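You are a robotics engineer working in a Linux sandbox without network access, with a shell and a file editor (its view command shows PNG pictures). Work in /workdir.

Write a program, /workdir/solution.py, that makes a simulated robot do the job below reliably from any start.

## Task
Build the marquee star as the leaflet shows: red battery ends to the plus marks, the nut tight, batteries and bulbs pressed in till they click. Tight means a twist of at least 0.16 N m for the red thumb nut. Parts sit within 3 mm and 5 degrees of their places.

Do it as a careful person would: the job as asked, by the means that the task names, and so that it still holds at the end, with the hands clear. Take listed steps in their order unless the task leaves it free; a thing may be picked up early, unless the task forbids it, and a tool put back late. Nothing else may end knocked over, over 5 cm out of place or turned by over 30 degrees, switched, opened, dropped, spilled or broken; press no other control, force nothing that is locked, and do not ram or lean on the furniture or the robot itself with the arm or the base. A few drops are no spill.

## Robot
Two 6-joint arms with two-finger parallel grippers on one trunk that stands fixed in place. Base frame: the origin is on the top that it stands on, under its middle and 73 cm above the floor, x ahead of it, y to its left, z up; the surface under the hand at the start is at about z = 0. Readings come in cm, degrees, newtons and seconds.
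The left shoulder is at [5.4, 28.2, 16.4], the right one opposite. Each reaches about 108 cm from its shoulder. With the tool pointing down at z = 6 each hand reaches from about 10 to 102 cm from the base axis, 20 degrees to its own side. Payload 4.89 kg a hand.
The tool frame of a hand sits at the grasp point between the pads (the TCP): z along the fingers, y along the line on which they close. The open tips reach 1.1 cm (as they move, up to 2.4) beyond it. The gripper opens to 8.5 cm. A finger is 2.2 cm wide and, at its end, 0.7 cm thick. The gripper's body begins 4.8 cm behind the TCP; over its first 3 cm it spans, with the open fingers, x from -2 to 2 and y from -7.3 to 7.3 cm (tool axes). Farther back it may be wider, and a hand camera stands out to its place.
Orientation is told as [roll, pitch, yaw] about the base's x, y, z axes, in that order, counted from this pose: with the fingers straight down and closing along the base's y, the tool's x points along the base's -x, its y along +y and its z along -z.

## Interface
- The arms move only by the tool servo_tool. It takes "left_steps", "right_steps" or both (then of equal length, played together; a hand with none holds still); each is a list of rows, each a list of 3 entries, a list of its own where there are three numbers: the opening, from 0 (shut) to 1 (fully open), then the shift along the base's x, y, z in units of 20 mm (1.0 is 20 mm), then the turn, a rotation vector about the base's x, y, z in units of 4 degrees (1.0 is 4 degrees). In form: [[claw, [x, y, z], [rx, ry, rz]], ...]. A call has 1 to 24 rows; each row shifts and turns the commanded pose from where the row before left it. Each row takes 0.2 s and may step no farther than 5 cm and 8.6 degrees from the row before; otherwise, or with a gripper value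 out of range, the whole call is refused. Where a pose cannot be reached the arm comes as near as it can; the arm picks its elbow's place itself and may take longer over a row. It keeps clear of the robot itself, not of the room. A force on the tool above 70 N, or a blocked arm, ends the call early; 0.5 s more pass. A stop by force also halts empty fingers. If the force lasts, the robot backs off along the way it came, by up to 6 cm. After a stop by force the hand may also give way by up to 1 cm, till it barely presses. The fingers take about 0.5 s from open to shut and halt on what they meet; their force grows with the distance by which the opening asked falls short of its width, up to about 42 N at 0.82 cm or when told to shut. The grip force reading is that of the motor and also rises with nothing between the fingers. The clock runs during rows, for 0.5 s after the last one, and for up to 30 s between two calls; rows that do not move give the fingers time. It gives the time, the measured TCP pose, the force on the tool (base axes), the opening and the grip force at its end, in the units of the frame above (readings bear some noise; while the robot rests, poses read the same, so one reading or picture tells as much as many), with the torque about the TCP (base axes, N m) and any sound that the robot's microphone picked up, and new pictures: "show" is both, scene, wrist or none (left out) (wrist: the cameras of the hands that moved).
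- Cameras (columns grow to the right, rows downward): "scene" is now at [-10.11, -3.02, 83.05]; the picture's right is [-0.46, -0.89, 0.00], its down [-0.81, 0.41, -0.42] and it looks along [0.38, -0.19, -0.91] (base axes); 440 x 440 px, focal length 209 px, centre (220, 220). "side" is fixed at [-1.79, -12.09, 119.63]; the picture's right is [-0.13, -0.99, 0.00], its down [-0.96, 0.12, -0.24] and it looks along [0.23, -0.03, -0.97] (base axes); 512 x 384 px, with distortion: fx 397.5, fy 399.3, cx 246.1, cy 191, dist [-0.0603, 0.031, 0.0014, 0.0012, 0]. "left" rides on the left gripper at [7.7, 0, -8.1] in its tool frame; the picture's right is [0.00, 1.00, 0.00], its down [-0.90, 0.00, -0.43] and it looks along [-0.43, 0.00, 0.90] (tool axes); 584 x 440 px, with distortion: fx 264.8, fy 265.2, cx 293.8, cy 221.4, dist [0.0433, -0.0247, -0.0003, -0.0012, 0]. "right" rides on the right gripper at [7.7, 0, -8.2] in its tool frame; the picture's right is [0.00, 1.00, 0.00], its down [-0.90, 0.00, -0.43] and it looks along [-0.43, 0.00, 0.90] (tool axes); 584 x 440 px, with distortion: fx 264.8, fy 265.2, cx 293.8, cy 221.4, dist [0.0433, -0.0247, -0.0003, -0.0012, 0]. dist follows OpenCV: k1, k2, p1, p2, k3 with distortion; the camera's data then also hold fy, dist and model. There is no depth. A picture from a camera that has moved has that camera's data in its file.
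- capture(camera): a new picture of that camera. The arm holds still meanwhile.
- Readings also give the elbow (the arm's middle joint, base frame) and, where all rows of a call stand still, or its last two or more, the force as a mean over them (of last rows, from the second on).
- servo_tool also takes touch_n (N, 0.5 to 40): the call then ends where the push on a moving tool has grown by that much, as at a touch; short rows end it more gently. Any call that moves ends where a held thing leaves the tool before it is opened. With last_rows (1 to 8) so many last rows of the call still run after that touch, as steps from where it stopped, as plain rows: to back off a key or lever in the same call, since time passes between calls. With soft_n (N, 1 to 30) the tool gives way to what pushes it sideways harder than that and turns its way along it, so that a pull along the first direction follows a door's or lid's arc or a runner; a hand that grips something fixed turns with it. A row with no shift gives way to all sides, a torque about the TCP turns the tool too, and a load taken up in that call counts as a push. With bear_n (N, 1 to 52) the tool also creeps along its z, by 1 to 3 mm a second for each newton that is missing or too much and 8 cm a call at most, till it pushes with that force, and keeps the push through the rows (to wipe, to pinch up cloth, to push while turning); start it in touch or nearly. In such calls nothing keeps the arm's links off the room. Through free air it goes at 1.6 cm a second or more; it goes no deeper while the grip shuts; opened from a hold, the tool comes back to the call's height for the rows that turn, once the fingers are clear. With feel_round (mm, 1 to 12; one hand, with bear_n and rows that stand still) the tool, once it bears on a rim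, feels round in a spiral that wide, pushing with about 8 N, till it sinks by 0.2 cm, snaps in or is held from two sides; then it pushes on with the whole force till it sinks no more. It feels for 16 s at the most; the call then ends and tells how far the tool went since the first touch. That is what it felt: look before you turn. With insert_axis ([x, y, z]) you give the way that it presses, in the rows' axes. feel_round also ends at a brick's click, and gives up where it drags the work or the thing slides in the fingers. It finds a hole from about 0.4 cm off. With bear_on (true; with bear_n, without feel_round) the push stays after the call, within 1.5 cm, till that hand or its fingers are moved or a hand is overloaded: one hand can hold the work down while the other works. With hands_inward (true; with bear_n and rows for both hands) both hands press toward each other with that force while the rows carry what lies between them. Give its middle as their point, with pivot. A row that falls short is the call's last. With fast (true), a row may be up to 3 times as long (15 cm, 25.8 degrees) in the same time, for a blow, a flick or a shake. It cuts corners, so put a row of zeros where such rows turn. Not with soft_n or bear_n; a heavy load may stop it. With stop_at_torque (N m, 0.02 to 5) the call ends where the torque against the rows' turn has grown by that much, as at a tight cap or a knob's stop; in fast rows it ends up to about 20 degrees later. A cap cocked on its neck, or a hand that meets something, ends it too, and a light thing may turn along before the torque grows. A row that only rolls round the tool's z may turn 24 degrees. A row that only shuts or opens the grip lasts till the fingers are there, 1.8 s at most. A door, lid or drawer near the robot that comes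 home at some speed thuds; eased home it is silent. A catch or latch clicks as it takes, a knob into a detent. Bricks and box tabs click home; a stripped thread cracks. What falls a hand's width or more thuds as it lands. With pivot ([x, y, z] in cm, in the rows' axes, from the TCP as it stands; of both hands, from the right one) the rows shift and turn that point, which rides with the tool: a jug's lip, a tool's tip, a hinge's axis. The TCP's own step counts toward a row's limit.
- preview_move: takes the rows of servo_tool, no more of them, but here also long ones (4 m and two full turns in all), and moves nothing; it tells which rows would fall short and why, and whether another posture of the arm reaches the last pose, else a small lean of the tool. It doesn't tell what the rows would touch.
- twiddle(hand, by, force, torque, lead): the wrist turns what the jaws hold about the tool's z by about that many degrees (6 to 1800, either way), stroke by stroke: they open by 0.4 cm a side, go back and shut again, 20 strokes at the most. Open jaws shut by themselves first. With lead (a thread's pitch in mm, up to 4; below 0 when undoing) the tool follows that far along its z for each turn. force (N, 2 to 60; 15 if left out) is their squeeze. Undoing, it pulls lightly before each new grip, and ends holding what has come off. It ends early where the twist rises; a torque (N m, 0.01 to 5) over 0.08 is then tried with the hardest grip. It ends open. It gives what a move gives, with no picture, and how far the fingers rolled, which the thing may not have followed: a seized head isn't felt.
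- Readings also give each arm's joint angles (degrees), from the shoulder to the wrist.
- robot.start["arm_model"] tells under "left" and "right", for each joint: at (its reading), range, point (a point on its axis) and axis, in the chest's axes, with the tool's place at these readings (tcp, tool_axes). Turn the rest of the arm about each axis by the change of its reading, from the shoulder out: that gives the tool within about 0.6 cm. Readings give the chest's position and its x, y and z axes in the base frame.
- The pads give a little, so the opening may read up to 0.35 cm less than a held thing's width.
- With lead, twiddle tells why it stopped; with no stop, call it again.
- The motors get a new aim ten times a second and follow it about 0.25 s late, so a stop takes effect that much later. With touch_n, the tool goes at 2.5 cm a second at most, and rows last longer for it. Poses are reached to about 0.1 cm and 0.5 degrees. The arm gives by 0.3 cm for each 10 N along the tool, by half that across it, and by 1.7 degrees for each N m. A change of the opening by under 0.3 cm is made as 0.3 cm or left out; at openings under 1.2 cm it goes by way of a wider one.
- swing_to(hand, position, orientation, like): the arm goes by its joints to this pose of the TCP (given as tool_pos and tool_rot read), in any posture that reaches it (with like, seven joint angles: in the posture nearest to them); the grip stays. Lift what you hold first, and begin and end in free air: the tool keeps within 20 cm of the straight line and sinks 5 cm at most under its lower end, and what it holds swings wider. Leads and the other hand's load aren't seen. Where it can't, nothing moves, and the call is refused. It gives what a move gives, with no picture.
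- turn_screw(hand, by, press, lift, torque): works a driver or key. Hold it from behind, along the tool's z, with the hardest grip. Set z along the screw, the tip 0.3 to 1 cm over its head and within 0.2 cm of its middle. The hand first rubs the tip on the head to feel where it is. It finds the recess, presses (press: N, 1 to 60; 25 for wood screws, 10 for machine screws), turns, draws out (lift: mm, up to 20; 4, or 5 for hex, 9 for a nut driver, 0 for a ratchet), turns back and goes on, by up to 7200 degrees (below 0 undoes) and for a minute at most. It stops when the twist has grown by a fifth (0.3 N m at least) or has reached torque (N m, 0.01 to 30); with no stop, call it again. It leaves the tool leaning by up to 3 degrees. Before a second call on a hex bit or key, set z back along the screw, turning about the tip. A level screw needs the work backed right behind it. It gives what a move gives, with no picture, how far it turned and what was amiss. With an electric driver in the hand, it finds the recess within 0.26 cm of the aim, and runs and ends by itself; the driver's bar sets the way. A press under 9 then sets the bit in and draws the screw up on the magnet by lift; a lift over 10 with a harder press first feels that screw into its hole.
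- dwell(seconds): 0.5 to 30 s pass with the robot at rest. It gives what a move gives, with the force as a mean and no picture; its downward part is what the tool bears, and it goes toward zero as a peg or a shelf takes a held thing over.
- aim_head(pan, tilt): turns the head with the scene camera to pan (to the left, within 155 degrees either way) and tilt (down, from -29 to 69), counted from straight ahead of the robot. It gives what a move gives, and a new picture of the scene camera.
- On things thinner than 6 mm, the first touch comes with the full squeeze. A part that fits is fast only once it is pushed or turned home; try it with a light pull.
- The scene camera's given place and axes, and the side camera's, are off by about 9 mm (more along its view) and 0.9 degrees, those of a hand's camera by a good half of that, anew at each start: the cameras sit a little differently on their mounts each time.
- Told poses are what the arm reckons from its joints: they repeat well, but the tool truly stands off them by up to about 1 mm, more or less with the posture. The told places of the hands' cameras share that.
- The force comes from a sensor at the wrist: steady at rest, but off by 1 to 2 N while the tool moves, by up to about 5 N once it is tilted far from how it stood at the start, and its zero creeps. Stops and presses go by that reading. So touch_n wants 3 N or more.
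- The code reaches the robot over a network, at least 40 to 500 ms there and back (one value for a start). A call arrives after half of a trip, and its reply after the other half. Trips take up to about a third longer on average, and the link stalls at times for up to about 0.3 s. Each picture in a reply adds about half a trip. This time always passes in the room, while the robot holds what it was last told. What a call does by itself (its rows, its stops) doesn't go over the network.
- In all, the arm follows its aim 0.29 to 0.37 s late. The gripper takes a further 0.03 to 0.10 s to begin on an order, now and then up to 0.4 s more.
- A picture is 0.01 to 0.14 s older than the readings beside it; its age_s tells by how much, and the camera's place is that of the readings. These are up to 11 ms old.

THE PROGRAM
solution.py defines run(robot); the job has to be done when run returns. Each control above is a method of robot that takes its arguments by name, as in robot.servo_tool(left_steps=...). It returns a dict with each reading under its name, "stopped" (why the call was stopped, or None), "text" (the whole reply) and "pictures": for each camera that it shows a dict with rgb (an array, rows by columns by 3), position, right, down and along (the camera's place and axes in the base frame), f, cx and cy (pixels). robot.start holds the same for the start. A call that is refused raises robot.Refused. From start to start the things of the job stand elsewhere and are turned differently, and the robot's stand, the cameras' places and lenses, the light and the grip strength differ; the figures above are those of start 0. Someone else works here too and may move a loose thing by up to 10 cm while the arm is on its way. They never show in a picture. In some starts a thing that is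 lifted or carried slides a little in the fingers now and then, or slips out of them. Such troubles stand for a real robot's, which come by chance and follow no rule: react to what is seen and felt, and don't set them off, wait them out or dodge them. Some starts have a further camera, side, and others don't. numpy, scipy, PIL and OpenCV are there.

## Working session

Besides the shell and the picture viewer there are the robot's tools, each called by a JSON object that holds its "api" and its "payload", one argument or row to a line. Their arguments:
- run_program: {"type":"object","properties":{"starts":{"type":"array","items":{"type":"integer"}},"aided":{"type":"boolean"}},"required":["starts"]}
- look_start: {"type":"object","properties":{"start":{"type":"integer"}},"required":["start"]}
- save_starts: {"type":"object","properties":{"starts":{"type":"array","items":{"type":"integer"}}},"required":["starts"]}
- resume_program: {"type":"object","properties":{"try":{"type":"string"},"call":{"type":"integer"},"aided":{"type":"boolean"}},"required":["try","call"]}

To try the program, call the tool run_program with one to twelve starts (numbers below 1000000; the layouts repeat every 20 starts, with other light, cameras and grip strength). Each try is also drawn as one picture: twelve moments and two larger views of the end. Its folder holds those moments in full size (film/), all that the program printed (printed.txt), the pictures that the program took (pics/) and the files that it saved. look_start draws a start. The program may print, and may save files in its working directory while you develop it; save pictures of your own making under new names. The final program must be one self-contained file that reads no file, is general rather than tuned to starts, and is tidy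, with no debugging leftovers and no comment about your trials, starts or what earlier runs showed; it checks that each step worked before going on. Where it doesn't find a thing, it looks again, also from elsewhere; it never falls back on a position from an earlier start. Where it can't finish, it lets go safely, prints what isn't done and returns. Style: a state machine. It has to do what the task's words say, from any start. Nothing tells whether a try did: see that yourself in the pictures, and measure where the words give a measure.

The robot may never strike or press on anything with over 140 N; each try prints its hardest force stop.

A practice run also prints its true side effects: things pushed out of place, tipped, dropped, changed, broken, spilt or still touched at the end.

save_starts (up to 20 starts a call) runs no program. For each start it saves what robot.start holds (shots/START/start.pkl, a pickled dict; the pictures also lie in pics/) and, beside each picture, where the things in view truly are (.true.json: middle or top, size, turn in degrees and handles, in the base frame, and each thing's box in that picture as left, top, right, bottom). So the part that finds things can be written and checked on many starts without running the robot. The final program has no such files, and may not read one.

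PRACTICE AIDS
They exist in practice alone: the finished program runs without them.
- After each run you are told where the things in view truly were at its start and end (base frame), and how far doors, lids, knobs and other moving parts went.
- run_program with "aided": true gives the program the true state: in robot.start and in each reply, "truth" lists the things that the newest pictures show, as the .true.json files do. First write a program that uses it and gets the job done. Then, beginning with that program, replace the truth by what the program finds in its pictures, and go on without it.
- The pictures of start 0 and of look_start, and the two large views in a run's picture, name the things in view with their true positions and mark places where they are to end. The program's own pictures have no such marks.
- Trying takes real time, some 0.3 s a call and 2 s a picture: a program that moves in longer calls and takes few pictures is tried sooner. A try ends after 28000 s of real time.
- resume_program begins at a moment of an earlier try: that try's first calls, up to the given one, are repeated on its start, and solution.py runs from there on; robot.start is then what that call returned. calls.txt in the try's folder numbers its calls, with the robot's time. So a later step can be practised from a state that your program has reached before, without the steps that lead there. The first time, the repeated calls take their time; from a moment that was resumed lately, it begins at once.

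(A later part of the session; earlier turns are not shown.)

```bash
cd /workdir && cat src/e_bench.py src/f_grasp.py
```

```text
# ---------------------------------------------------------------- the bench round the tray (tray's frame)

BOARD_LOW, BOARD_HIGH = vec(-13.55, -41.9, -9.0), vec(42.0, 41.9, BOARD_TOP)
LEAFLET_FOOT, LEAFLET_HALF, LEAFLET_RISE, ROOM_WALL = 18.8, 21.0, 29.7 * direction(0, 60.5), 43.5
CUPS = np.array([(-2.02 + 6.05 * i, 17.4 + 5.45 * j, 0) for i in range(2) for j in range(5)])
PINS = np.array([(x, y, 0) for x in (-10.2, -8.4) for y in (18.1, 22.0, 25.9, 29.8)])
KEEPER_PEG = vec(-7.95, 37.5, 0)


def columns(feet, heights, radius):
    return balls(np.reshape(feet, (-1, 1, 3)) * (EX + EY) + np.outer(heights, UP), radius)


FIXTURES = np.vstack([
    columns(CUPS, [1.5, 2.1], 1.1), columns([circle(cup, 0.75, 8) for cup in CUPS], [2.85], 0.36),
    columns(PINS, [1.3, 1.8], 0.33), columns(KEEPER_PEG, [1.3, 2.0, 2.6], 0.45),
    columns(circle(0 * UP, 7.5, 5, 36), [1.7, 2.6], 0.65),
    balls([line(foot, foot + LEAFLET_RISE, 1.3) for foot in
           line(vec(LEAFLET_FOOT + 0.9, -20.3, BOARD_TOP), vec(LEAFLET_FOOT + 0.9, 20.3, BOARD_TOP), 1.3)], 1.0)])
WALL_AND_STUD = np.vstack([columns(star_outline(13.6, 6.55, 0, 0.45), [2.0, 2.9, WALL_TOP - 0.25], 0.25),
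                           columns(0 * UP, np.arange(3.6, STUD_TOP, 0.47), 0.32)])
TRAY_INSIDE = np.vstack([
    columns([circle(socket, 0.6, 6) for socket in SOCKETS], [2.0, SOCKET_TOP - 0.28], 0.28),
    columns(POSTS, [2.0, SOCKET_TOP - 0.4], 0.4), columns(0 * UP, [1.7, 2.3, 2.9], 0.45),
    columns([(x + side, y, 0) for x in (-2.03, 2.03) for side in (-0.9, 0.9) for y in (-1.85, -1.55, 1.55, 1.85)],
            [1.6, 2.0], 0.17),
    columns([(x + side, y, 0) for x in (-2.03, 2.03) for side in (-0.4, 0, 0.4) for y in (-2.8, 2.8)], [1.9, 2.5], 0.17)])
FACE_BOSS = columns(circle(0 * UP, 1.05, 12), [FACE_TOP + 0.4, FACE_TOP + 1.05], 0.35)

# The gripper as boxes: x from and to, y from and to (from the pad's face or the middle), height over the tips.
FINGER_BOXES = np.array([(-1.1, 1.1, 0, 0.75, 0, 3.8), (-0.8, 0.8, 0, 1.4, 1.2, 3.8),
                         (-1.35, 1.35, 0, 2.2, 3.0, 4.0), (-1.4, 1.4, 0, 3.1, 3.8, 5.5)])
BODY_BOXES = np.array([(-2.0, 2.0, 1.0, 7.0, 5.3, 10), (-2.0, 2.0, -1, 7.0, 7.0, 10),
                       (-5.7, 3.9, -1, 3.9, 10, 24), (3.9, 10.0, -1, 4.5, 9.5, 14)])


def hand_boxes(opening):
    """Middles and half sizes of the boxes of one half of the gripper, in the tool's frame."""
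    boxes = np.vstack([FINGER_BOXES + opening / 2 * vec(0, 0, 1, 1, 0, 0), BODY_BOXES]).reshape(-1, 3, 2)
    boxes[:, 2] = np.where(np.arange(len(boxes)) < len(boxes) - 3, tip_reach(opening), 2.4)[:, None] - boxes[:, 2]
    return boxes.mean(2), np.ptp(boxes, axis=2) / 2


def box_distance(offset, half):
    beyond = np.abs(offset) - half
    return norm(np.maximum(beyond, 0)) + np.minimum(beyond.max(-1), 0)


def hand_gap(pose, opening, things):
    """The least distance between the gripper and a set of balls (3 at the most)."""
    middles, halves = hand_boxes(opening)
    local = (things[:, :3] - pose.p) @ pose.R
    local[:, 1] = np.abs(local[:, 1])
    near = box_distance(local - vec(2, 0, -10), vec(8, 8, 13)) < 4
    return (box_distance(local[near, None] - middles, halves).min(1) - things[near, 3]).min(initial=3.0)


def inside_star(points, tip=13.4, notch=6.4):
    turn = np.radians(np.abs(wrap(np.degrees(np.arctan2(points[..., 1], points[..., 0])), 72)))
    reach = np.hypot(points[..., 0], points[..., 1])
    edge = notch * direction(36) - tip * EX
    return (reach * np.cos(turn) - tip) * edge[1] - reach * np.sin(turn) * edge[0] < 0


class Bench:
    """What stands on the table: the board with its fixtures, the loose parts and the fitted ones."""

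    def __init__(self, tray):
        self.tray, self.star, self.loose, self.fitted, self.face_on = tray, tray, [], [], False

    def track(self, views):
        """The star has some play between the board's pins: finds it anew by the rims of its open sockets."""
        rims = SOCKETS + self.face_on * (FACE_TOP - SOCKET_TOP) * UP
        rims = [rim for rim in rims if all(norm(self.star.from_base(part.centre) - rim) > 2.5 for part in self.fitted)]
        found = [(view, rim, find_ring(view, view.ink if self.face_on else view.white, self.star.to_base(rim), 0.6))
                 for view in views for rim in rims]
        found = [entry for entry in found if entry[2] is not None]

        def moved(q):
            return Frame(self.star.origin + q * (EX + EY), self.star.yaw + q[2])

        def misfit(q):
            return np.concatenate([view.project(moved(q).to_base(rim)) - pixel for view, rim, pixel in found]
                                  + [q * (1.0, 1.0, 0.3)])

        q = least_squares(misfit, np.zeros(3), loss="soft_l1").x
        print("  TRACK", len(found), q, np.abs(misfit(q)).max().round(2), self.tray.from_base(moved(q).origin), round(moved(q).yaw - self.tray.yaw, 2))
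        self.star = moved(q)

    def height_over_ground(self, points):
        local = self.tray.from_base(points)
        board = box_distance(local - (BOARD_LOW + BOARD_HIGH) / 2, (BOARD_HIGH - BOARD_LOW) / 2)
        star = np.where(inside_star(local), local[..., 2] - (FACE_TOP if self.face_on else TRAY_FLOOR), np.inf)
        return np.minimum(np.minimum(local[..., 2], board), star)

    def ground(self, point):
        local = self.tray.from_base(point)
        if inside_star(local):
            return FACE_TOP if self.face_on else TRAY_FLOOR
        return BOARD_TOP if np.all((BOARD_LOW < local)[:2] & (local < BOARD_HIGH)[:2]) else 0.0

    def off_star(self, point):
        return not inside_star(self.tray.from_base(point), 16.0, 7.4)

    def unrest(self, kind, centres, axes):
        """How far poses are from lying at rest: as low as may be, but not in the ground."""
        points = body(kind, centres, axes)
        gap = (self.height_over_ground(points) - BODIES[kind][:, 3]).min(-1)
        return 0.12 * (points[..., 2].mean(-1) - gap) + 0.08 * np.abs(gap) + 0.2 * np.maximum(-gap - 0.15, 0)

    def leaflet_hides(self, view, point):
        eye, point = self.tray.from_base([view.eye, point])
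        normal = unit(np.cross(EY, LEAFLET_RISE))
        near, far = (np.array([eye, point]) - vec(LEAFLET_FOOT, 0, BOARD_TOP)) @ normal
        return near * far < 0 and abs((eye + (point - eye) * near / (near - far))[1]) < LEAFLET_HALF + 0.5

    def showing(self, place, views):
        return [view for view in views if view.sees(place, 2.5) and not self.leaflet_hides(view, place)]

    def obstacles(self, skip=None):
        fixed = [(self.tray, FIXTURES), (self.star, WALL_AND_STUD), (self.star, FACE_BOSS if self.face_on else TRAY_INSIDE)]
        parts = [part.balls for part in self.loose + self.fitted if part is not skip]
        return np.vstack([balls(frame.to_base(things[:, :3]), things[:, 3]) for frame, things in fixed] + parts)

    def clearance(self, arm, poses, opening, skip=None, held=None):
        """For each pose, the room left round the hand, the wrist and a held part (3 at the most).

        Room under the fingertips counts threefold, since heights are known best.
        """
        things = self.obstacles(skip)
        middles, halves = hand_boxes(opening)
        corners = (middles[:, None] + halves[:, None] * np.array(list(product((-1, 1), repeat=3)))).reshape(-1, 3)
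        corners = np.vstack([corners, corners * (1, -1, 1)])
        room = []
        for pose in poses:
            centre, across, axis = arm.wrist(pose)
            own = balls([centre - back * axis - aside * arm.inward * across
                         for back, aside in ((-1, 0), (5, 0), (11, 0), (10, 6.5), (10, 13))], 5.8)
            if held:
                own = np.vstack([own, held.carried(pose).balls])
            gaps = [hand_gap(pose, opening, things),
                    (cdist(things[:, :3], own[:, :3]) - things[:, 3:] - own[:, 3]).min()]
            own = np.vstack([own, balls(pose.p + corners @ pose.R.T, 0.0)])
            gaps.append(3 * (self.height_over_ground(own[:, :3]) - own[:, 3]).min())
            gaps.append((ROOM_WALL - self.tray.from_base(own[:, :3])[:, 0] - own[:, 3]).min())
            room.append(min(gaps))
        return np.array(room)

    def identify(self, kind, place, views):
        """The part of this kind that lies at the place, or None."""
        views = sorted(self.showing(place, views), key=lambda view: norm(view.eye - place))[:3]
        if not views:
            return None

        def unrest(*pose):
            return self.unrest(*pose) * (3 if len(views) == 1 else 1)

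        axis, turn = (UP, 0.3) if kind in DISCS else (0 * UP, 1.0)
        first = fit_part(Part(kind, place, axis), views, 0.7, turn, unrest, 14)
        second = fit_part(Part(kind, first.centre, axis), views, 0.12 if kind in BULBS else 0.5, turn, unrest, 14)
        part = fit_part(max(first, second, key=lambda p: p.score), views, 0.15, 0.25, unrest, 14)
        return part if part.score > LEAST_SCORE[kind] else None

    def update(self, views, wanted, stray=None):
        """Brings the list of loose parts up to date, at the wanted places that the views show.

        On the star itself only a stray part of the kind named is looked for.
        """
        def examined(kind, place):
            return wanted(place) and (kind == stray or self.off_star(place))

        self.loose = [part for part in self.loose
                      if not (examined(part.kind, part.centre) and self.showing(part.centre, views))]
        for colour, size, kinds in SIGNS:
            spots = [(view, spot) for view in views for spot in view.spots(getattr(view, colour), size, 1.7)]
            tried = []
            for view, spot in sorted(spots, key=lambda s: norm(s[0].eye - s[1])):
                spot = view.at_height(spot, self.ground(view.at_height(spot, FACE_TOP)) + 0.9)
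                known = self.loose + self.fitted
                if (self.leaflet_hides(view, spot)
                        or any((norm(b[:, :3] - spot) - b[:, 3]).min() < 0.3 for b in [p.balls for p in known] + tried)):
                    continue
                tried.append(balls(spot, 0.3))
                parts = [self.identify(kind, spot, views) for kind in kinds if examined(kind, spot)]
                best = max(filter(None, parts), key=lambda part: part.score, default=None)
                if best and all(norm(best.centre - other.centre) > 1.3 for other in known):
                    self.loose.append(best)


# ---------------------------------------------------------------- grasps

Grasp = namedtuple("Grasp", "pose width cost")


def grasp_at(point, R, width, aside, height, cost):
    """The grasp that has the point between the pads, aside from their middle and this far over the tips."""
    return Grasp(Pose(point - R @ vec(aside, 0, tip_reach(width) - height), R), width, cost)


def heading_and_rise(axis):
    return bearing(axis), 90 - angle_between(axis, UP)


def fitting_grasps(part):
    """Grasps from which the part can go straight to its place."""
    (heading, rise), width = heading_and_rise(part.axis), WIDTHS[part.kind]
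    if part.kind in BULBS:
        for slant, turn in product((26, 30, 34), (0, -7, 7)):
            if 20 < 90 - rise - slant < 53:
                yield grasp_at(part.centre, attitude(heading + turn, 90 - rise - slant), width, -0.4, 0.6,
                               abs(slant - 30) / 50 + abs(turn) / 70)
    elif part.kind == "battery":
        for way, end in product((1, -1), (1, -1)):
            pitch = 12 * end - rise
            yield grasp_at(part.at(1.7 * end), attitude(heading + 90 * (1 - way), way * pitch), width, 0, 0.35,
                           abs(pitch) / 100 + 0.2 * (way < 0))
    elif part.kind == "keeper":
        for turn, along in product((0, 180), (0, -1.7, 1.7)):
            raised = part.centre[2] > 1.5 and along == 0
            yield grasp_at(part.at(along), attitude(heading + turn), width, 0, 0.4 if raised else 0.12, abs(along) / 4)
    elif rise > 77:
        for yaw in range(0, 360, 10):
            yield grasp_at(part.centre, attitude(yaw), width, 0, 0.3, 0)


def shifting_grasps(part):
    """Grasps that will do for taking the part to a clear place."""
    (heading, rise), width = heading_and_rise(part.axis), WIDTHS[part.kind]
    if part.kind in BULBS:
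        holds = [*product([0], [width], np.add.outer((0, 180), range(-40, 41, 10)).flat, (-0.8, -0.4, 0, 0.4, 0.8),
                          (0.6, 0.2)),
                 *product([-2.1], [1.72], (0, 180), [0], [0.4]), *product((-2.85, -3.3, -3.9), [1.0], (0, 180), [0], [0.3]),
                 *product([-1.2], [4.7], (90, 270), (-0.6, 0, 0.6), [0.55])]
    elif part.kind in DISCS:
        holds = product([0], [width], range(0, 360, 10 if rise > 77 else 180), (-0.5, 0, 0.5), (0.3, 0))
    else:
        holds = product((-2, -1, 0, 1, 2), [width], (0, 180), [0], (0.45, 0.2) if part.kind == "battery" else [0.12])
    leans = np.vstack([0 * UP, circle(0 * UP, 18, 4 if part.kind in BULBS + ("battery",) else 0, heading)])
    for (along, width, turn, aside, height), lean in product(holds, leans):
        grasp = grasp_at(part.at(along), rotation(lean) @ attitude(heading + turn), width, aside, height,
                         norm(lean) / 120 + abs(aside) / 5 + abs(along) / 12 + 0.15 * (height < 0.25) + 0.3 * (width > 4.5))
        if part.kind not in BULBS or along or hand_gap(grasp.pose, width, part.balls) > -0.03:
            yield grasp


def seat_poses(held, goal):
    """Tool poses that put the held part at the goal."""
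    if goal.kind in BULBS + DISCS:
        upright = rotation(swing(FINGERS_DOWN @ held.axis, UP)) @ FINGERS_DOWN
        attitudes = [rotation(yaw * UP) @ upright for yaw in range(0, 360, 15)]
    else:
        attitudes = []
        for axis in [goal.axis] + [-goal.axis] * (goal.kind == "keeper"):
            R = attitude(bearing(axis) - bearing(FINGERS_DOWN @ held.axis))
            attitudes.append(rotation(swing(R @ held.axis, axis)) @ R)
    return [Pose(goal.centre - R @ held.centre, R) for R in attitudes]
```

```bash
cd /workdir && cat src/g_worker.py src/i_job.py
```

```text
# ---------------------------------------------------------------- an arm at the bench

def at_height(pose, least):
    return Pose(np.r_[pose.p[:2], max(pose.p[2], least)], pose.R)


class Worker:
    """Moves an arm about the bench without touching anything, and looks, takes and lays down."""

    def __init__(self, arm, bench):
        self.arm, self.bench, self.held, self.held_width = arm, bench, None, 0.0
        self.hub = vec(38, -12 * arm.inward, 30)

    def room(self, poses, opening=None, skip=None):
        return self.bench.clearance(self.arm, poses, self.arm.opening if opening is None else opening, skip)

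    def awkwardness(self, pose):
        twist = abs(self.arm.twist(pose))
        return np.inf if twist > TWIST_LIMIT else 0.1 * (twist / 180) ** 2

    def route(self, stops):
        """A clear path to the first stop, from which the arm also reaches the others; else None."""
        arm, goal = self.arm, stops[0]
        hub = Pose(self.hub, attitude(lean_and_yaw(goal.R)[1]))
        near = norm((goal.p - arm.aim.p)[:2]) < 10 and angle_between(goal.R, arm.aim.R).max() < 15
        lowest = min(max(goal.p[2], arm.aim.p[2]), 13) if near else 13
        for detour, heights in (([], (lowest, 14, 19, 26)), ([hub], (11.5, 19, 34))):
            for height in heights:
                up, over = at_height(arm.aim, height), at_height(goal, height)
                crossing = arm.path(detour + [over], 2.0, up)
                if self.bench.clearance(arm, crossing, max(arm.opening, self.held_width), held=self.held).min() > 0.8:
                    path = arm.path([up, up] + detour + [over, over, goal], 2.5 if self.held_width else 4.0)
                    if arm.can_follow(path + arm.path(stops[1:], start=goal)):
                        return path
                    break
        return None

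    def go_to_first(self, options, tries=30, picture=False):
        """Goes to the first of the options (stops, thing) that is in reach and returns its thing, else None."""
        failed = []
        for stops, thing in options:
            if any(angle_between(stops[0].R, pose.R).max() < 12 and norm(stops[0].p - pose.p) < 1.5 for pose in failed):
                continue
            path = self.route(stops)
            if path:
                self.arm.glide(path, picture)
                return thing
            failed.append(stops[0])
            if len(failed) >= tries:
                break
        return None

    def look(self, place, distance, yaw, offsets=(0.0,), pitch=12):
        """Views of a place from about this yaw, one for each sideways offset; none if it is out of reach."""
        options = []
        for turn in (0, -30, 30, -60, 60, -90, 90, -135, 135, 180):
            pose = looking_at(place, distance, yaw + turn, pitch)
            stops = [shifted(pose, offset * pose.R[:, 1]) for offset in offsets]
            if max(map(self.awkwardness, stops)) < 1 and self.room(stops).min() > 1.0:
                options.append((stops, stops))
        stops = self.go_to_first(options, 5, picture=True)
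        views = [self.arm.view()] if stops else []
        for stop in (stops or [])[1:]:
            self.arm.move(stop, picture=True)
            views.append(self.arm.view())
        return views

    def look_closely(self, place, yaw):
        self.arm.opening = min(self.arm.opening, 4.0)
        views = self.look(place, 19, yaw, (4.5, -4.5)) or self.look(place, 26, yaw, (5.5, -5.5), 0)
        if not views:
            raise OutOfReach("the camera cannot get over the place")
        return views

    def rank(self, part, grasps, least):
        """The grasps with room enough round the fingers, the best first."""
        grasps = [grasp for grasp in grasps if self.awkwardness(grasp.pose) < 1]
        rooms = [self.room([grasp.pose], grasp.width + 0.4, part)[0] for grasp in grasps]
        merits = [2 * min(room, 0.45) - grasp.cost - self.awkwardness(grasp.pose) for grasp, room in zip(grasps, rooms)]
        return [grasps[k] for k in np.argsort(merits)[::-1] if rooms[k] > least]

    def take(self, part, grasps):
        """Takes the part by the first of the grasps that is in reach; returns whether one was."""
        arm = self.arm
        arm.opening = min(max(arm.opening, 3.0), 5.5)
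        grasp = self.go_to_first([([shifted(g.pose, 5 * UP), g.pose], g) for g in grasps])
        if grasp is None:
            return False
        spares = (1.4, 1.0, 0.7, 0.55, 0.4)
        arm.opening = grasp.width + next((spare for spare in spares
                                          if self.room([grasp.pose], grasp.width + spare, part)[0] > 0.28), spares[-1])
        arm.move(shifted(grasp.pose, 3.2 * UP))
        if arm.feel(grasp.pose) and arm.pose.p[2] > grasp.pose.p[2] + 0.25:
            raise Trouble(f"the fingers met something above the {part.kind}")
        self.bench.loose = [other for other in self.bench.loose if other is not part]
        arm.grip(0.0)
        if abs(arm.width + 0.1 - grasp.width) > 0.35:
            raise Trouble(f"the fingers did not close on the {part.kind} as expected")
        self.held, self.held_width = part.in_hand(grasp.pose), grasp.width
        self.held.centre[1] *= grasp.width != WIDTHS[part.kind]
        arm.rise(5.5)
        self.check_hold()
        return True

    @property
    def holding(self):
        return self.held_width > 0 and self.arm.width > 0.4 * self.held_width

    def check_hold(self):
        if not self.holding:
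            raise Trouble("the part slipped out of the fingers")

    def look_in_hand(self, view):
        """Measures anew how the part sits in the fingers."""
        self.check_hold()
        expected, closing = self.held.carried(view.tool), view.tool.R[:, 1]
        sight = unit(expected.centre - view.eye)

        def unlikely(kind, centres, axes):
            shift = centres - expected.centre
            return (2 * (shift @ closing) ** 2 + (kind not in BULBS) * np.abs(axes @ closing)
                    + 0.04 * np.tanh(norm(shift) / 0.4) + 0.12 * np.tanh(np.abs(shift @ sight) / 0.4)
                    + 0.04 * np.tanh(angle_between(axes, expected.axis) / 15))

        part = max((fit_part(expected, [view], shift, turn, unlikely) for shift, turn in ((0.15, 0.08), (0.6, 0.4))),
                   key=lambda p: p.score - unlikely(p.kind, p.centre, p.axis))
        if part.score > 0.5 * LEAST_SCORE[part.kind]:
            self.held = part.in_hand(view.tool)

    def let_go(self, spare=0.8, rise=4.0):
        self.arm.grip(self.arm.width + spare)
        self.held, self.held_width = None, 0.0
        self.arm.rise(rise)

    def clear_places(self):
        """Level places with nothing near them, the handiest first."""
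        things, places = self.bench.obstacles(), []
        for x, y in product(np.arange(24, 54, 2.0), np.arange(-4, 40, 2.0)):
            rim = circle(vec(x, y, 0), 4.6, 8)
            place = vec(x, y, self.bench.ground(rim[0]))
            if all(self.bench.ground(point) == place[2] for point in rim):
                free = (norm(things[:, :3] - place) - things[:, 3]).min()
                if free > 4.0:
                    places.append((norm(place - vec(40, 16, 0)) - 5 * min(free, 7), place))
        return [place for _, place in sorted(places, key=lambda entry: entry[0])]

    def layings(self):
        """Ways to lay the held part down at a clear place: best so that it is easy to take again, else anyhow."""
        held, width, places = self.held, self.held_width, self.clear_places()
        rise = 12 if held.kind in BULBS else 90 if held.kind in DISCS else 0
        for place, heading in product(places[:6], (-40, 10, -90, 60)):
            laid = Part(held.kind, place, direction(heading, rise))
            laid.centre = place + (BODIES[held.kind][:, 3] - laid.balls[:, 2] + place[2]).max() * UP
            if not self.rank(laid, fitting_grasps(laid), 0.3):
                continue
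            R = attitude(heading if held.kind in DISCS else heading - bearing(FINGERS_DOWN @ held.axis))
            R = rotation(swing(R @ held.axis, laid.axis)) @ R
            poses = [Pose(laid.centre + lift * UP - R @ held.centre, R) for lift in np.arange(0, 1.5, 0.1)]
            pose = next((pose for pose in poses if self.room([pose], width + 0.8)[0] > 0.25), None)
            if pose and self.awkwardness(pose) < 1:
                yield [shifted(pose, 6.5 * UP), pose], (pose, laid)
        for place in places[::4]:
            pose = Pose(place + (tip_reach(width) + 0.1) * UP, attitude(0))
            yield [shifted(pose, 9 * UP), pose], (pose, held.carried(pose))

    def lay_aside(self):
        found = self.go_to_first(self.layings())
        if found is None:
            raise Trouble(f"there was no clear place for the {self.held.kind}")
        pose, laid = found
        self.check_hold()
        self.arm.feel(shifted(pose, 0.03 * UP), 3.0)
        self.let_go()
        self.bench.loose.append(laid)


# ---------------------------------------------------------------- the state machine

# Yaw, pitch, distance and sideways offset of the looks at the tray.
CALIBRATION_LOOKS = {"left": [(-90, 25, 24, 0), (-150, 5, 21, 0), (-60, -10, 24, 7), (10, 20, 24, 0), (-30, 12, 33, -12)],
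                     "right": [(0, 25, 24, 0), (-70, 5, 21, 0), (40, -5, 24, 7), (100, 20, 24, 0), (0, 12, 33, -12)]}
# Places to look at for loose parts, in the tray's frame.
USUAL_PLACES = [(-12, 24), (1, 26), (14, 30), (24, 36), (14, 48), (1, 47), (-12, 45)]
STAR_PLACES = [(-12, 4), (-4, -8), (6, -6), (4, 8)]
OUTER_PLACES = [(-24, 26), (-24, 6), (-16, -16), (8, -20), (30, 18), (34, 40), (26, 58), (12, 64), (-2, 62)]
RIGHT_PLACES = [(-14, -16), (0, -14), (10, -18), (22, -30), (10, -40), (-4, -38), (-14, -34)]
MOST_TROUBLES, MOST_SHIFTS = 8, 6


class State(Enum):
    FIND_TRAY, NEXT_STEP, LOCATE, SEARCH, TAKE, LAY_ASIDE, FIT, SECURE, CHECK, RECOVER, FINISH, END = range(12)


class Job:
    """Each state is the method of the same name and returns the next state."""

    def __init__(self, robot):
        self.arms = {side: Arm(robot, side) for side in ("left", "right")}
        self.workers, self.active, self.bench = {}, None, None
        self.steps, self.step = leaflet(), None
        self.trouble, self.last_seen = None, None
        self.searches = self.shifts = self.troubles = 0

    def run(self):
        state = State.FIND_TRAY
        while state is not State.END:
            try:
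                state = getattr(self, state.name.lower())()
            except Trouble as trouble:
                print(f"{self.step.name if self.step else 'start'}: {trouble}")
                self.trouble, self.troubles = trouble, self.troubles + 1
                state = State.RECOVER if self.step and self.troubles <= MOST_TROUBLES else State.FINISH

    def park(self, side):
        arm = self.arms[side]
        if side in self.workers:
            self.workers[side].go_to_first([([Pose(vec(38, -22 * arm.inward, 34), attitude(0))], True)])
        arm.move(at_height(arm.aim, 22), Pose(vec(38, -27 * arm.inward, 55), attitude(0)),
                 Pose(vec(38, -24 * arm.inward, 85), attitude(0, -70)))

    def use(self, side):
        """Gives the room over the bench to one arm."""
        arm = self.arms[side]
        if self.active != side:
            self.park("left" if side == "right" else "right")
            arm.move(Pose(vec(38, -27 * arm.inward, min(arm.aim.p[2], 55)), attitude(0)),
                     Pose(vec(38, -20 * arm.inward, 32), attitude(0)))
            self.active = side
            if side in self.workers:
                self.bench.track(self.workers[side].look(self.bench.star.to_base(SOCKET_TOP * UP), 24, 0))
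        if self.bench and side not in self.workers:
            self.calibrate(side, self.bench.star)

    def calibrate(self, side, tray, views=()):
        """Learns how the hand's camera sits, how it tints, and where the tray stands for this arm."""
        arm, views = self.arms[side], list(views)
        worker = Worker(arm, Bench(tray))
        for yaw, pitch, distance, offset in CALIBRATION_LOOKS[side]:
            views += worker.look(tray.to_base(2 * UP), distance, yaw, (offset,), pitch)
            arm.mount, tray, error = fit_camera(views, tray, arm.mount)
        if len(views) < 3 or error > 0.5:
            raise Trouble("the camera could not be calibrated on the tray")
        arm.gains = white_balance(views, tray)
        if self.bench:
            self.bench.star = tray
        else:
            self.bench = Bench(face_plus_marks(views, tray))
        self.workers[side] = Worker(arm, self.bench)
        print("CAL", side, len(views), arm.mount, tray, error)

    def survey(self, places, yaw, stray=None):
        worker = self.workers[self.active]
        worker.arm.opening = min(worker.arm.opening, 4.0)
        views = [view for x, y in places for view in worker.look(self.bench.tray.to_base(vec(x, y, 1)), 31, yaw)]
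        self.bench.update(views, lambda place: True, stray)
        print("PARTS", sorted(p.kind[:3] for p in self.bench.loose))

    def assign(self, side):
        self.use(side)
        self.step.begin(self.workers[side])

    @property
    def missing(self):
        """Whether fewer parts of this step's kind are known than the steps to come need."""
        kind = self.step.kind
        return kind != "face" and (sum(part.kind == kind for part in self.bench.loose)
                                   < sum(step.kind == kind for step in self.steps))

    def find_tray(self):
        self.use("left")
        arm = self.arms["left"]
        for x, y in ((42, -20), (40, -34), (40, 0), (30, -20)):
            path = arm.path([Pose(vec(x, y, 33), attitude(0, 12))])
            if arm.can_follow(path):
                arm.glide(path, picture=True)
                view = arm.view()
                tray, score = find_star(view, view.red, WALL_TOP, star_outline(13.3, 6.35, 0, 0.1))
                if score > 0.55:
                    self.calibrate("left", tray, [view])
                    self.survey(USUAL_PLACES, -20)
                    return State.NEXT_STEP
        raise Trouble("the tray was not found")

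    def next_step(self):
        if not self.steps:
            return State.FINISH
        self.step, self.last_seen = self.steps[0], None
        self.searches = self.shifts = self.troubles = 0
        self.assign(self.step.side)
        return State.LOCATE

    def locate(self):
        if self.missing and self.searches < 2:
            return State.SEARCH
        found = self.step.locate()
        if self.step.part:
            self.last_seen = self.step.part.centre
        return State.TAKE if found else State.SEARCH

    def search(self):
        """Looks for a missing part: first where it was last, then ever farther afield and from other sides."""
        self.searches += 1
        stage, kind = self.searches, self.step.kind
        if stage > 7:
            print(f"{self.step.name}: no {kind} was found")
            return State.FINISH
        self.assign("right" if stage == 5 or kind == "face" else "left")
        if kind == "face":
            return State.LOCATE
        if stage == 1 and self.last_seen is not None:
            x, y, _ = self.bench.tray.from_base(self.last_seen)
            self.survey([(x - 6, y + 5), (x, y - 5), (x + 6, y + 5)], -20, kind)
        else:
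            places = {3: OUTER_PLACES, 5: RIGHT_PLACES, 6: OUTER_PLACES}.get(stage, USUAL_PLACES + STAR_PLACES)
            self.survey(places, (-20, -20, -20, -80, 20, -80, 40)[stage - 1], kind)
        return State.LOCATE

    def take(self):
        self.searches = min(self.searches, 2 * self.missing)
        return State.FIT if self.step.take() else State.LAY_ASIDE

    def lay_aside(self):
        self.step.lay_aside()
        self.shifts += 1
        if self.shifts > MOST_SHIFTS:
            return State.FINISH
        return State.RECOVER if isinstance(self.trouble, OutOfReach) else State.LOCATE

    def fit(self):
        self.step.fit()
        return State.SECURE

    def secure(self):
        self.step.secure()
        return State.CHECK

    def check(self):
        self.step.check()
        self.steps.pop(0)
        return State.NEXT_STEP

    def recover(self):
        """Frees the hand and finds out how far the step has come."""
        step, worker = self.step, self.workers[self.active]
        if worker.holding:
            worker.arm.rise(max(11.5 - worker.arm.aim.p[2], 0.5))
            return State.LAY_ASIDE
        if worker.held_width:
            self.last_seen, self.searches = worker.arm.pose.p, 0
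        worker.let_go(0.8, max(11.5 - worker.arm.aim.p[2], 0.5))
        other = "left" if self.active == "right" else "right"
        self.assign(other if isinstance(self.trouble, OutOfReach) else self.active)
        self.trouble = None
        return State.SECURE if step.near_goal() else State.LOCATE

    def finish(self):
        """Lays down what is held, takes the hand away and tells what is not done."""
        worker = self.workers.get(self.active)
        try:
            if worker and worker.holding:
                self.step.lay_aside()
            elif worker and worker.arm.aim.p[2] < 11:
                worker.let_go(0.8, 11.5 - worker.arm.aim.p[2])
            self.park(self.active or "left")
        except Trouble as trouble:
            print(f"while clearing the hand: {trouble}")
        print("Not done: " + ", ".join(step.name for step in self.steps) if self.steps else "The star is built.")
        return State.END


def run(robot):
    Job(robot).run()
```

```bash
cd /workdir && cat src/h_steps.py
```

```text
# ---------------------------------------------------------------- the steps of the leaflet

class Step:
    """Puts one loose part at its goal. The kinds differ in how they go in and in how they are made fast."""
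    side = "left"
    entry = STUD_TOP        # the height at which the part begins to go in
    proud = 0.0             # how far over its goal it rests before it is made fast
    lift_range = 0.8        # how much higher it may be let go where the fingers need the room
    spare = 0.5             # how far the fingers open to let go

    def __init__(self, name, kind, centre, axis):
        self.name, self.kind, self.centre, self.axis = name, kind, vec(*centre), vec(*axis)
        self.part = self.worker = self.arm = self.bench = None
        self.arrived = self.fast = False

    def begin(self, worker):
        self.worker, self.arm, self.bench = worker, worker.arm, worker.bench

    @property
    def goal(self):
        star = self.bench.star
        return Part(self.kind, star.to_base(self.centre), rotation(star.yaw * UP) @ self.axis)

    def good_grasps(self, part):
        grasps = self.worker.rank(part, fitting_grasps(part), 0.25)
        return grasps if self.kind in BULBS + DISCS else [g for g in grasps if self.seats(part.in_hand(g.pose))]

    def locate(self):
        """Looks closely at a part of this kind: one that lies on the star, else the easiest. Tells if it is there."""
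        parts = [(part, self.good_grasps(part)) for part in self.bench.loose if part.kind == self.kind]
        if not parts:
            return False
        part, grasps = min(parts, key=lambda e: (self.bench.off_star(e[0].centre), not e[1], e[0].centre[1]))
        self.part, middle = part, part.balls[:, :3].mean(0)
        yaw = lean_and_yaw(grasps[0].pose.R)[1] if grasps and self.kind not in DISCS else 50 * self.arm.inward
        views = self.worker.look_closely(middle, yaw)
        self.bench.loose.remove(part)
        self.bench.update(views, lambda place: norm(place - middle) < 7.5, self.kind)
        near = [other for other in self.bench.loose if other.kind == self.kind and norm(other.centre - part.centre) < 4]
        self.part = min(near, key=lambda other: norm(other.centre - part.centre), default=part)
        return bool(near)

    def take(self):
        """Takes the part; tells whether it can go to its goal as it is held."""
        self.arrived = self.fast = False
        if self.worker.take(self.part, self.good_grasps(self.part)):
            return True
        if not self.worker.take(self.part, self.worker.rank(self.part, shifting_grasps(self.part), -0.2)):
            raise OutOfReach(f"the fingers cannot get at the {self.kind}")
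        return False

    def lay_aside(self):
        self.arrived = False
        self.worker.lay_aside()

    def seats(self, held):
        """Tool poses at which to let go of the held part, the best first."""
        ranked, lifts = [], self.proud + np.arange(0, self.lift_range + 0.01, 0.1)
        homeward = unit((self.arm.foot - self.goal.centre)[:2] + 40 * EX[:2])
        for pose in seat_poses(held, self.goal):
            if self.worker.awkwardness(pose) < 1:
                rooms = self.worker.room([shifted(pose, lift * UP) for lift in lifts], WIDTHS[self.kind] + self.spare)
                k = int(np.argmax(rooms > min(0.15, rooms.max() - 0.15)))
                merit = (min(rooms[k:k + 2].max(), 0.8) + 5 * min(rooms[k], 0.15) - 2 * lifts[k] - 0.4 * pose.R[:2, 2] @ homeward
                         - self.worker.awkwardness(pose))
                if rooms[k] > -0.25 and pose.R[2, 2] < -0.55:
                    ranked.append((merit, shifted(pose, lifts[k] * UP)))
        return [pose for _, pose in sorted(ranked, key=lambda entry: -entry[0])]

    def above(self, seat):
        carried = self.worker.held.carried(seat).balls
        return shifted(seat, (self.entry + 1.2 - (carried[:, 2] - carried[:, 3]).min()) * UP)

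    def bring(self):
        """Holds the part over its goal, as it sits in the fingers now; returns the tool pose at the goal."""
        worker, seat = self.worker, None
        for _ in range(4):
            seats = self.seats(worker.held)
            if not seats:
                break
            if seat:
                seats.sort(key=lambda pose: angle_between(pose.R, seat.R).max())
                if angle_between(seats[0].R, seat.R).max() < 6 and norm(seats[0].p - seat.p) < 0.7:
                    return seats[0]
            seat = worker.go_to_first([([self.above(pose), pose], pose) for pose in seats], picture=True)
            if seat is None:
                raise OutOfReach(f"the arm cannot bring the {self.kind} to its place")
            view = self.arm.view()
            worker.look_in_hand(view)
            self.bench.track([view])
        raise Trouble(f"the {self.kind} cannot go in as it is held")

    def sink(self, seat):
        """Lowers the held part to the seat; where it catches on a rim, it feels round for the hole."""
        arm = self.arm
        for _ in range(3):
            touched = arm.feel(Pose(np.r_[arm.aim.p[:2], seat.p[2] - 0.05], arm.aim.R))
            self.worker.check_hold()
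            if not touched or arm.pose.p[2] < seat.p[2] + 0.25:
                return
            arm.follow([arm.aim], bear_n=8, feel_round=4, insert_axis=[0, 0, -1])
        raise Trouble(f"the {self.kind} did not go down into its place")

    def fit(self):
        seat, clicks = self.bring(), self.arm.clicks
        self.arrived = True
        self.arm.move(self.above(seat))
        self.sink(seat)
        self.fast = self.arm.clicks > clicks
        self.worker.let_go(self.spare, 5.5)

    def secure(self):
        """Makes the part fast. One that is only laid on needs nothing."""
        self.fast = True

    def reach_down(self, poses, opening):
        """Goes to just over the first of these poses that has room and is in reach, and returns it."""
        self.arm.opening = opening
        poses = [pose for pose in poses if self.worker.awkwardness(pose) < 1 and self.worker.room([pose])[0] > 0.1]
        pose = self.worker.go_to_first([([shifted(pose, 2.5 * UP), pose], pose) for pose in poses])
        if pose is None:
            raise OutOfReach(f"the fingers cannot reach down to the {self.name}")
        return pose

    def press(self, top, yaws, forces, rub=None):
        """Presses down on the part with the shut fingers, harder by stages, till it clicks."""
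        arm = self.arm
        pose = self.reach_down([Pose(top + tip_reach(0) * UP, attitude(yaw)) for yaw in yaws], 0.0)
        if not arm.feel(shifted(pose, -0.3 * UP)) or arm.pose.p[2] > pose.p[2] + self.proud + 0.9:
            raise Trouble(f"the {self.kind} does not stand as it should for pressing")
        clicks = arm.clicks
        for force in forces:
            if rub is not None and force == forces[2]:
                arm.follow(arm.path([arm.aim] * 3 + [shifted(arm.aim, k * rub) for k in (1, -1, 0)], 0.1), bear_n=6)
            arm.follow([arm.aim] * 4, bear_n=force)
            if arm.clicks > clicks or arm.stopped:
                break
        self.fast = arm.clicks > clicks
        arm.rise(4.0)
        if not self.fast:
            raise Trouble(f"the {self.kind} did not click")

    def seen_at_goal(self, shift, turn):
        """The part as it sits at or near its goal, or None."""
        views = self.worker.look_closely(self.goal.centre, lean_and_yaw(self.arm.aim.R)[1])
        self.bench.track(views)
        part = fit_part(self.goal, views, shift, turn, lambda *pose: 0)
        print("CHECK", self.name, self.bench.star.from_base(part.centre), part.axis, part.score)
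        return part if part.score > 0.55 * LEAST_SCORE[self.kind] else None

    def near_goal(self):
        """Whether the part sits so near its goal that it only needs to be made fast."""
        part = self.seen_at_goal(0.5, 0.1) if self.arrived else None
        return part is not None and self.within(part, 0.5, self.proud + 0.9 * (self.proud > 0) + 0.35, 15)

    def within(self, part, aside, height, angle):
        offset = part.centre - self.goal.centre
        turn = 0 if self.kind in BULBS + DISCS else wrap(bearing(part.axis) - bearing(self.goal.axis))
        return norm(offset[:2]) < aside and abs(offset[2]) < height and abs(turn) < (angle if self.proud else 4)

    def check(self):
        part = self.seen_at_goal(0.25, 0.05)
        if part is None or not self.within(part, 0.3, 0.35, 5):
            raise Trouble(f"the {self.kind} is not seen in its place")
        self.bench.fitted.append(self.goal)


class BatteryStep(Step):
    proud, lift_range, spare = 0.5, 1.0, 0.45

    def sink(self, seat):
        self.arm.feel(seat, 3.0)
        self.worker.check_hold()
        if self.arm.pose.p[2] > seat.p[2] + 0.9:
            raise Trouble("the battery met something over its clips")

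    def secure(self):
        if not self.fast:
            self.press(self.goal.centre + 0.7 * UP, self.bench.star.yaw + vec(0, 180), (12, 19, 25, 31, 38),
                       0.25 * self.goal.axis)


class BulbStep(Step):
    entry, proud, spare = FACE_TOP + 0.3, 0.1, 0.8

    def secure(self):
        if not self.fast:
            yaws = lean_and_yaw(self.arm.aim.R)[1] + vec(0, -30, 30, -60, 60, -90, 90, -135, 135)
            self.press(self.goal.centre + GLOBE * UP, yaws, (14, 21, 27, 33, 39, 45, 52))


class NutStep(Step):
    proud, lift_range = 0.6, 0.2
    TORQUE, PITCH = 0.22, 1.0

    def fit(self):
        seat = self.bring()
        self.arrived = True
        self.arm.move(self.above(seat))
        self.sink(shifted(seat, -0.1 * UP))
        self.turn_home()

    def turn_home(self):
        """Twiddles the nut down till its twist has risen to the torque wanted."""
        arm = self.arm
        self.worker.held, self.worker.held_width = None, 0.0
        for _ in range(3):
            arm.send("twiddle", hand=arm.side, by=1320, force=20, torque=self.TORQUE, lead=self.PITCH)
            arm.lose_aim()
            arm.opening = arm.width
            if arm.stopped:
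                break
        self.fast = arm.stopped and "rose to the torque" in arm.reply["stopped"]
        TORQUE_PROBE(self)
        arm.rise(5.0)
        if not self.fast:
            raise Trouble("the nut did not come tight")

    def secure(self):
        if not self.fast:
            grasps = self.worker.rank(self.goal, fitting_grasps(self.goal), -3)
            pose = self.reach_down([shifted(grasp.pose, 0.2 * UP) for grasp in grasps], WIDTHS["nut"] + 1.2)
            if self.arm.feel(pose):
                raise Trouble("the fingers met something above the nut")
            self.turn_home()


class FaceStep(Step):
    """The star face is carried level by its boss. Its pose is that of the middle of its plate's top."""
    side, spare = "right", 0.8
    RINGS = SOCKETS * (EX + EY)

    def __init__(self):
        super().__init__("star face", "face", (0, 0, FACE_TOP), UP)
        self.face = self.in_hand = None

    def measure(self, views, guess, searches=(0.9, 0.4), firmness=0.3):
        """The face's pose near the guess from the coloured rings round its holes, or None."""
        def pose(q):
            return Pose(guess.p + q[:3], rotation(q[3:]) @ guess.R)

        def misfit(q):
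            places = pose(q).p + self.RINGS @ pose(q).R.T
            return np.concatenate([view.project(places[k]) - pixel for view, k, pixel in rings] + [firmness * q])

        q = np.zeros(6)
        for search in searches:
            places = pose(q).p + self.RINGS @ pose(q).R.T
            rings = [(view, k, find_ring(view, view.ink, places[k], search)) for view in views for k in range(len(places))]
            rings = [ring for ring in rings if ring[2] is not None]
            if len(rings) < 4 * len(views) or not rings:
                return None
            q = least_squares(misfit, q, loss="cauchy", f_scale=1.0).x
        print("FACE", len(rings), q, np.median(np.abs(misfit(q))))
        return pose(q)

    def locate(self):
        outline = np.vstack([circle(centre, 0.72, 16) for centre in self.RINGS])
        places = [self.bench.tray.to_base(vec(x, y, 0)) for x, y in ((-2, -32), (-2, -48), (-2, -14), (10, -38), (-14, -38))]
        for place in ([self.face.p] if self.face else []) + places + [self.bench.tray.origin]:
            for view, height in product(self.worker.look(place * (EX + EY), 32, 0), (1.2, 2.8, 4.4)):
                frame, score = find_star(view, np.maximum(view.red, view.gold), height, outline)
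                print("FIND FACE", frame, score)
                rough = self.measure([view], Pose(frame.origin + height * UP, rotation(frame.yaw * UP)), (1.2, 0.9), 0.1)
                self.face = rough and self.measure(self.worker.look(rough.p, 24, 0, (4.5, -4.5)), rough, firmness=0.1)
                if self.face:
                    return True
        return False

    def take(self):
        arm, face = self.arm, self.face
        self.arrived = False
        yaws = sorted((bearing(face.R[:, 0]) + 72 * k for k in range(5)), key=lambda yaw: abs(wrap(yaw - 10)))
        lean = rotation(swing(UP, face.R[:, 2]))
        grasps = [grasp_at(face.p + 0.7 * face.R[:, 2], lean @ attitude(yaw), WIDTHS["face"], 0, 0.5, 0) for yaw in yaws]
        arm.opening = 4.4
        grasp = self.worker.go_to_first([([shifted(g.pose, 4 * UP), g.pose], g) for g in grasps[:3]])
        if grasp is None:
            raise OutOfReach("the star face is out of reach")
        if arm.feel(grasp.pose) and arm.pose.p[2] > grasp.pose.p[2] + 0.3:
            raise Trouble("the fingers met something above the star face")
        arm.grip(0.0)
        if abs(arm.width + 0.1 - grasp.width) > 0.35:
            raise Trouble("the fingers did not close on the boss of the star face")
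        self.worker.held_width = grasp.width
        self.in_hand = Pose((face.p - grasp.pose.p) @ grasp.pose.R, grasp.pose.R.T @ face.R)
        arm.rise(self.above(self.seat()).p[2] - arm.aim.p[2])
        self.worker.check_hold()
        return True

    def lay_aside(self):
        """Lays the face back on the board beside the tray."""
        self.arrived = False
        seat, place = self.seat(), self.bench.tray.to_base(vec(-1, -29, BOARD_TOP + 0.3))
        self.arm.rise(max(self.above(seat).p[2] - self.arm.aim.p[2], 0.5))
        self.carry(shifted(self.above(seat), (place - self.goal.centre) * (EX + EY)))
        self.arm.feel(shifted(seat, place - self.goal.centre), 3.0)
        self.worker.let_go(self.spare, 5.5)
        self.face = Pose(place, self.face.R)

    def seat(self):
        face_yaw = bearing(self.arm.aim.R @ self.in_hand.R[:, 0])
        R = rotation((face_yaw + wrap(self.bench.star.yaw - face_yaw, 72)) * UP) @ self.in_hand.R.T
        return Pose(self.goal.centre - R @ self.in_hand.p, R)

    def above(self, seat):
        return shifted(seat, (self.entry + 1.5 - FACE_TOP) * UP)

    def carry(self, goal):
        """Carries the face level, in a bow round the arm's own foot."""
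        here = self.arm.aim
        middle = vec(max(34.0, (here.p[0] + goal.p[0]) / 2), (here.p[1] + goal.p[1]) / 2, max(here.p[2], goal.p[2]))
        self.arm.move(Pose(middle, here.R), at_height(goal, middle[2]), goal, step=2.0, picture=True)

    def bring(self):
        arm, seat = self.arm, self.seat()
        self.carry(self.above(seat))
        for _ in range(4):
            self.worker.check_hold()
            view = arm.view()
            face = self.measure([view], Pose(view.tool.p + view.tool.R @ self.in_hand.p, view.tool.R @ self.in_hand.R),
                                (1.2, 0.9, 0.4), 0.3)
            if face is None:
                break
            self.in_hand = Pose((face.p - view.tool.p) @ view.tool.R, view.tool.R.T @ face.R)
            before, seat = seat, self.seat()
            if angle_between(before.R, seat.R).max() < 2 and norm(before.p - seat.p) < 0.3:
                return seat
            arm.move(self.above(seat), picture=True)
        raise Trouble("the star face does not sit well in the fingers")

    def sits_in_tray(self):
        star = self.bench.star
        views = self.worker.look(self.goal.centre, 22, 0, (4.5, -4.5))
        face = self.measure(views, Pose(self.goal.centre, rotation(star.yaw * UP)), firmness=0.1)
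        if face is None:
            return False
        print("CHECK face", star.from_base(face.p), rotation_vector(face.R))
        self.face, offset = face, face.p - self.goal.centre
        return norm(offset[:2]) < 0.7 and abs(offset[2]) < 0.2 and angle_between(face.R[:, 2], UP) < 1.0

    def near_goal(self):
        return self.arrived and self.sits_in_tray()

    def check(self):
        if not self.sits_in_tray():
            raise Trouble("the star face does not lie in the tray")
        self.bench.star = Frame(self.face.p - FACE_TOP * UP, bearing(self.face.R[:, 0]))
        self.bench.face_on = True


def leaflet():
    steps = [BatteryStep(f"{which} battery", "battery", (x, 0.1, 2.1), -EY) for which, x in (("first", -2.03), ("second", 2.03))]
    steps += [Step("keeper", "keeper", (0, 0, 3.03), EX), FaceStep(), Step("rosette", "rosette", (0, 0, 5.55), UP),
              NutStep("thumb nut", "nut", (0, 0, 6.65), UP)]
    for kind, sockets in zip(BULBS, (SOCKETS[:5], SOCKETS[5:])):
        steps += [BulbStep(f"{kind} {n + 1}", kind, (*sockets[k, :2], FACE_TOP + 1.5), UP) for n, k in enumerate((3, 4, 2, 0, 1))]
    return steps
```

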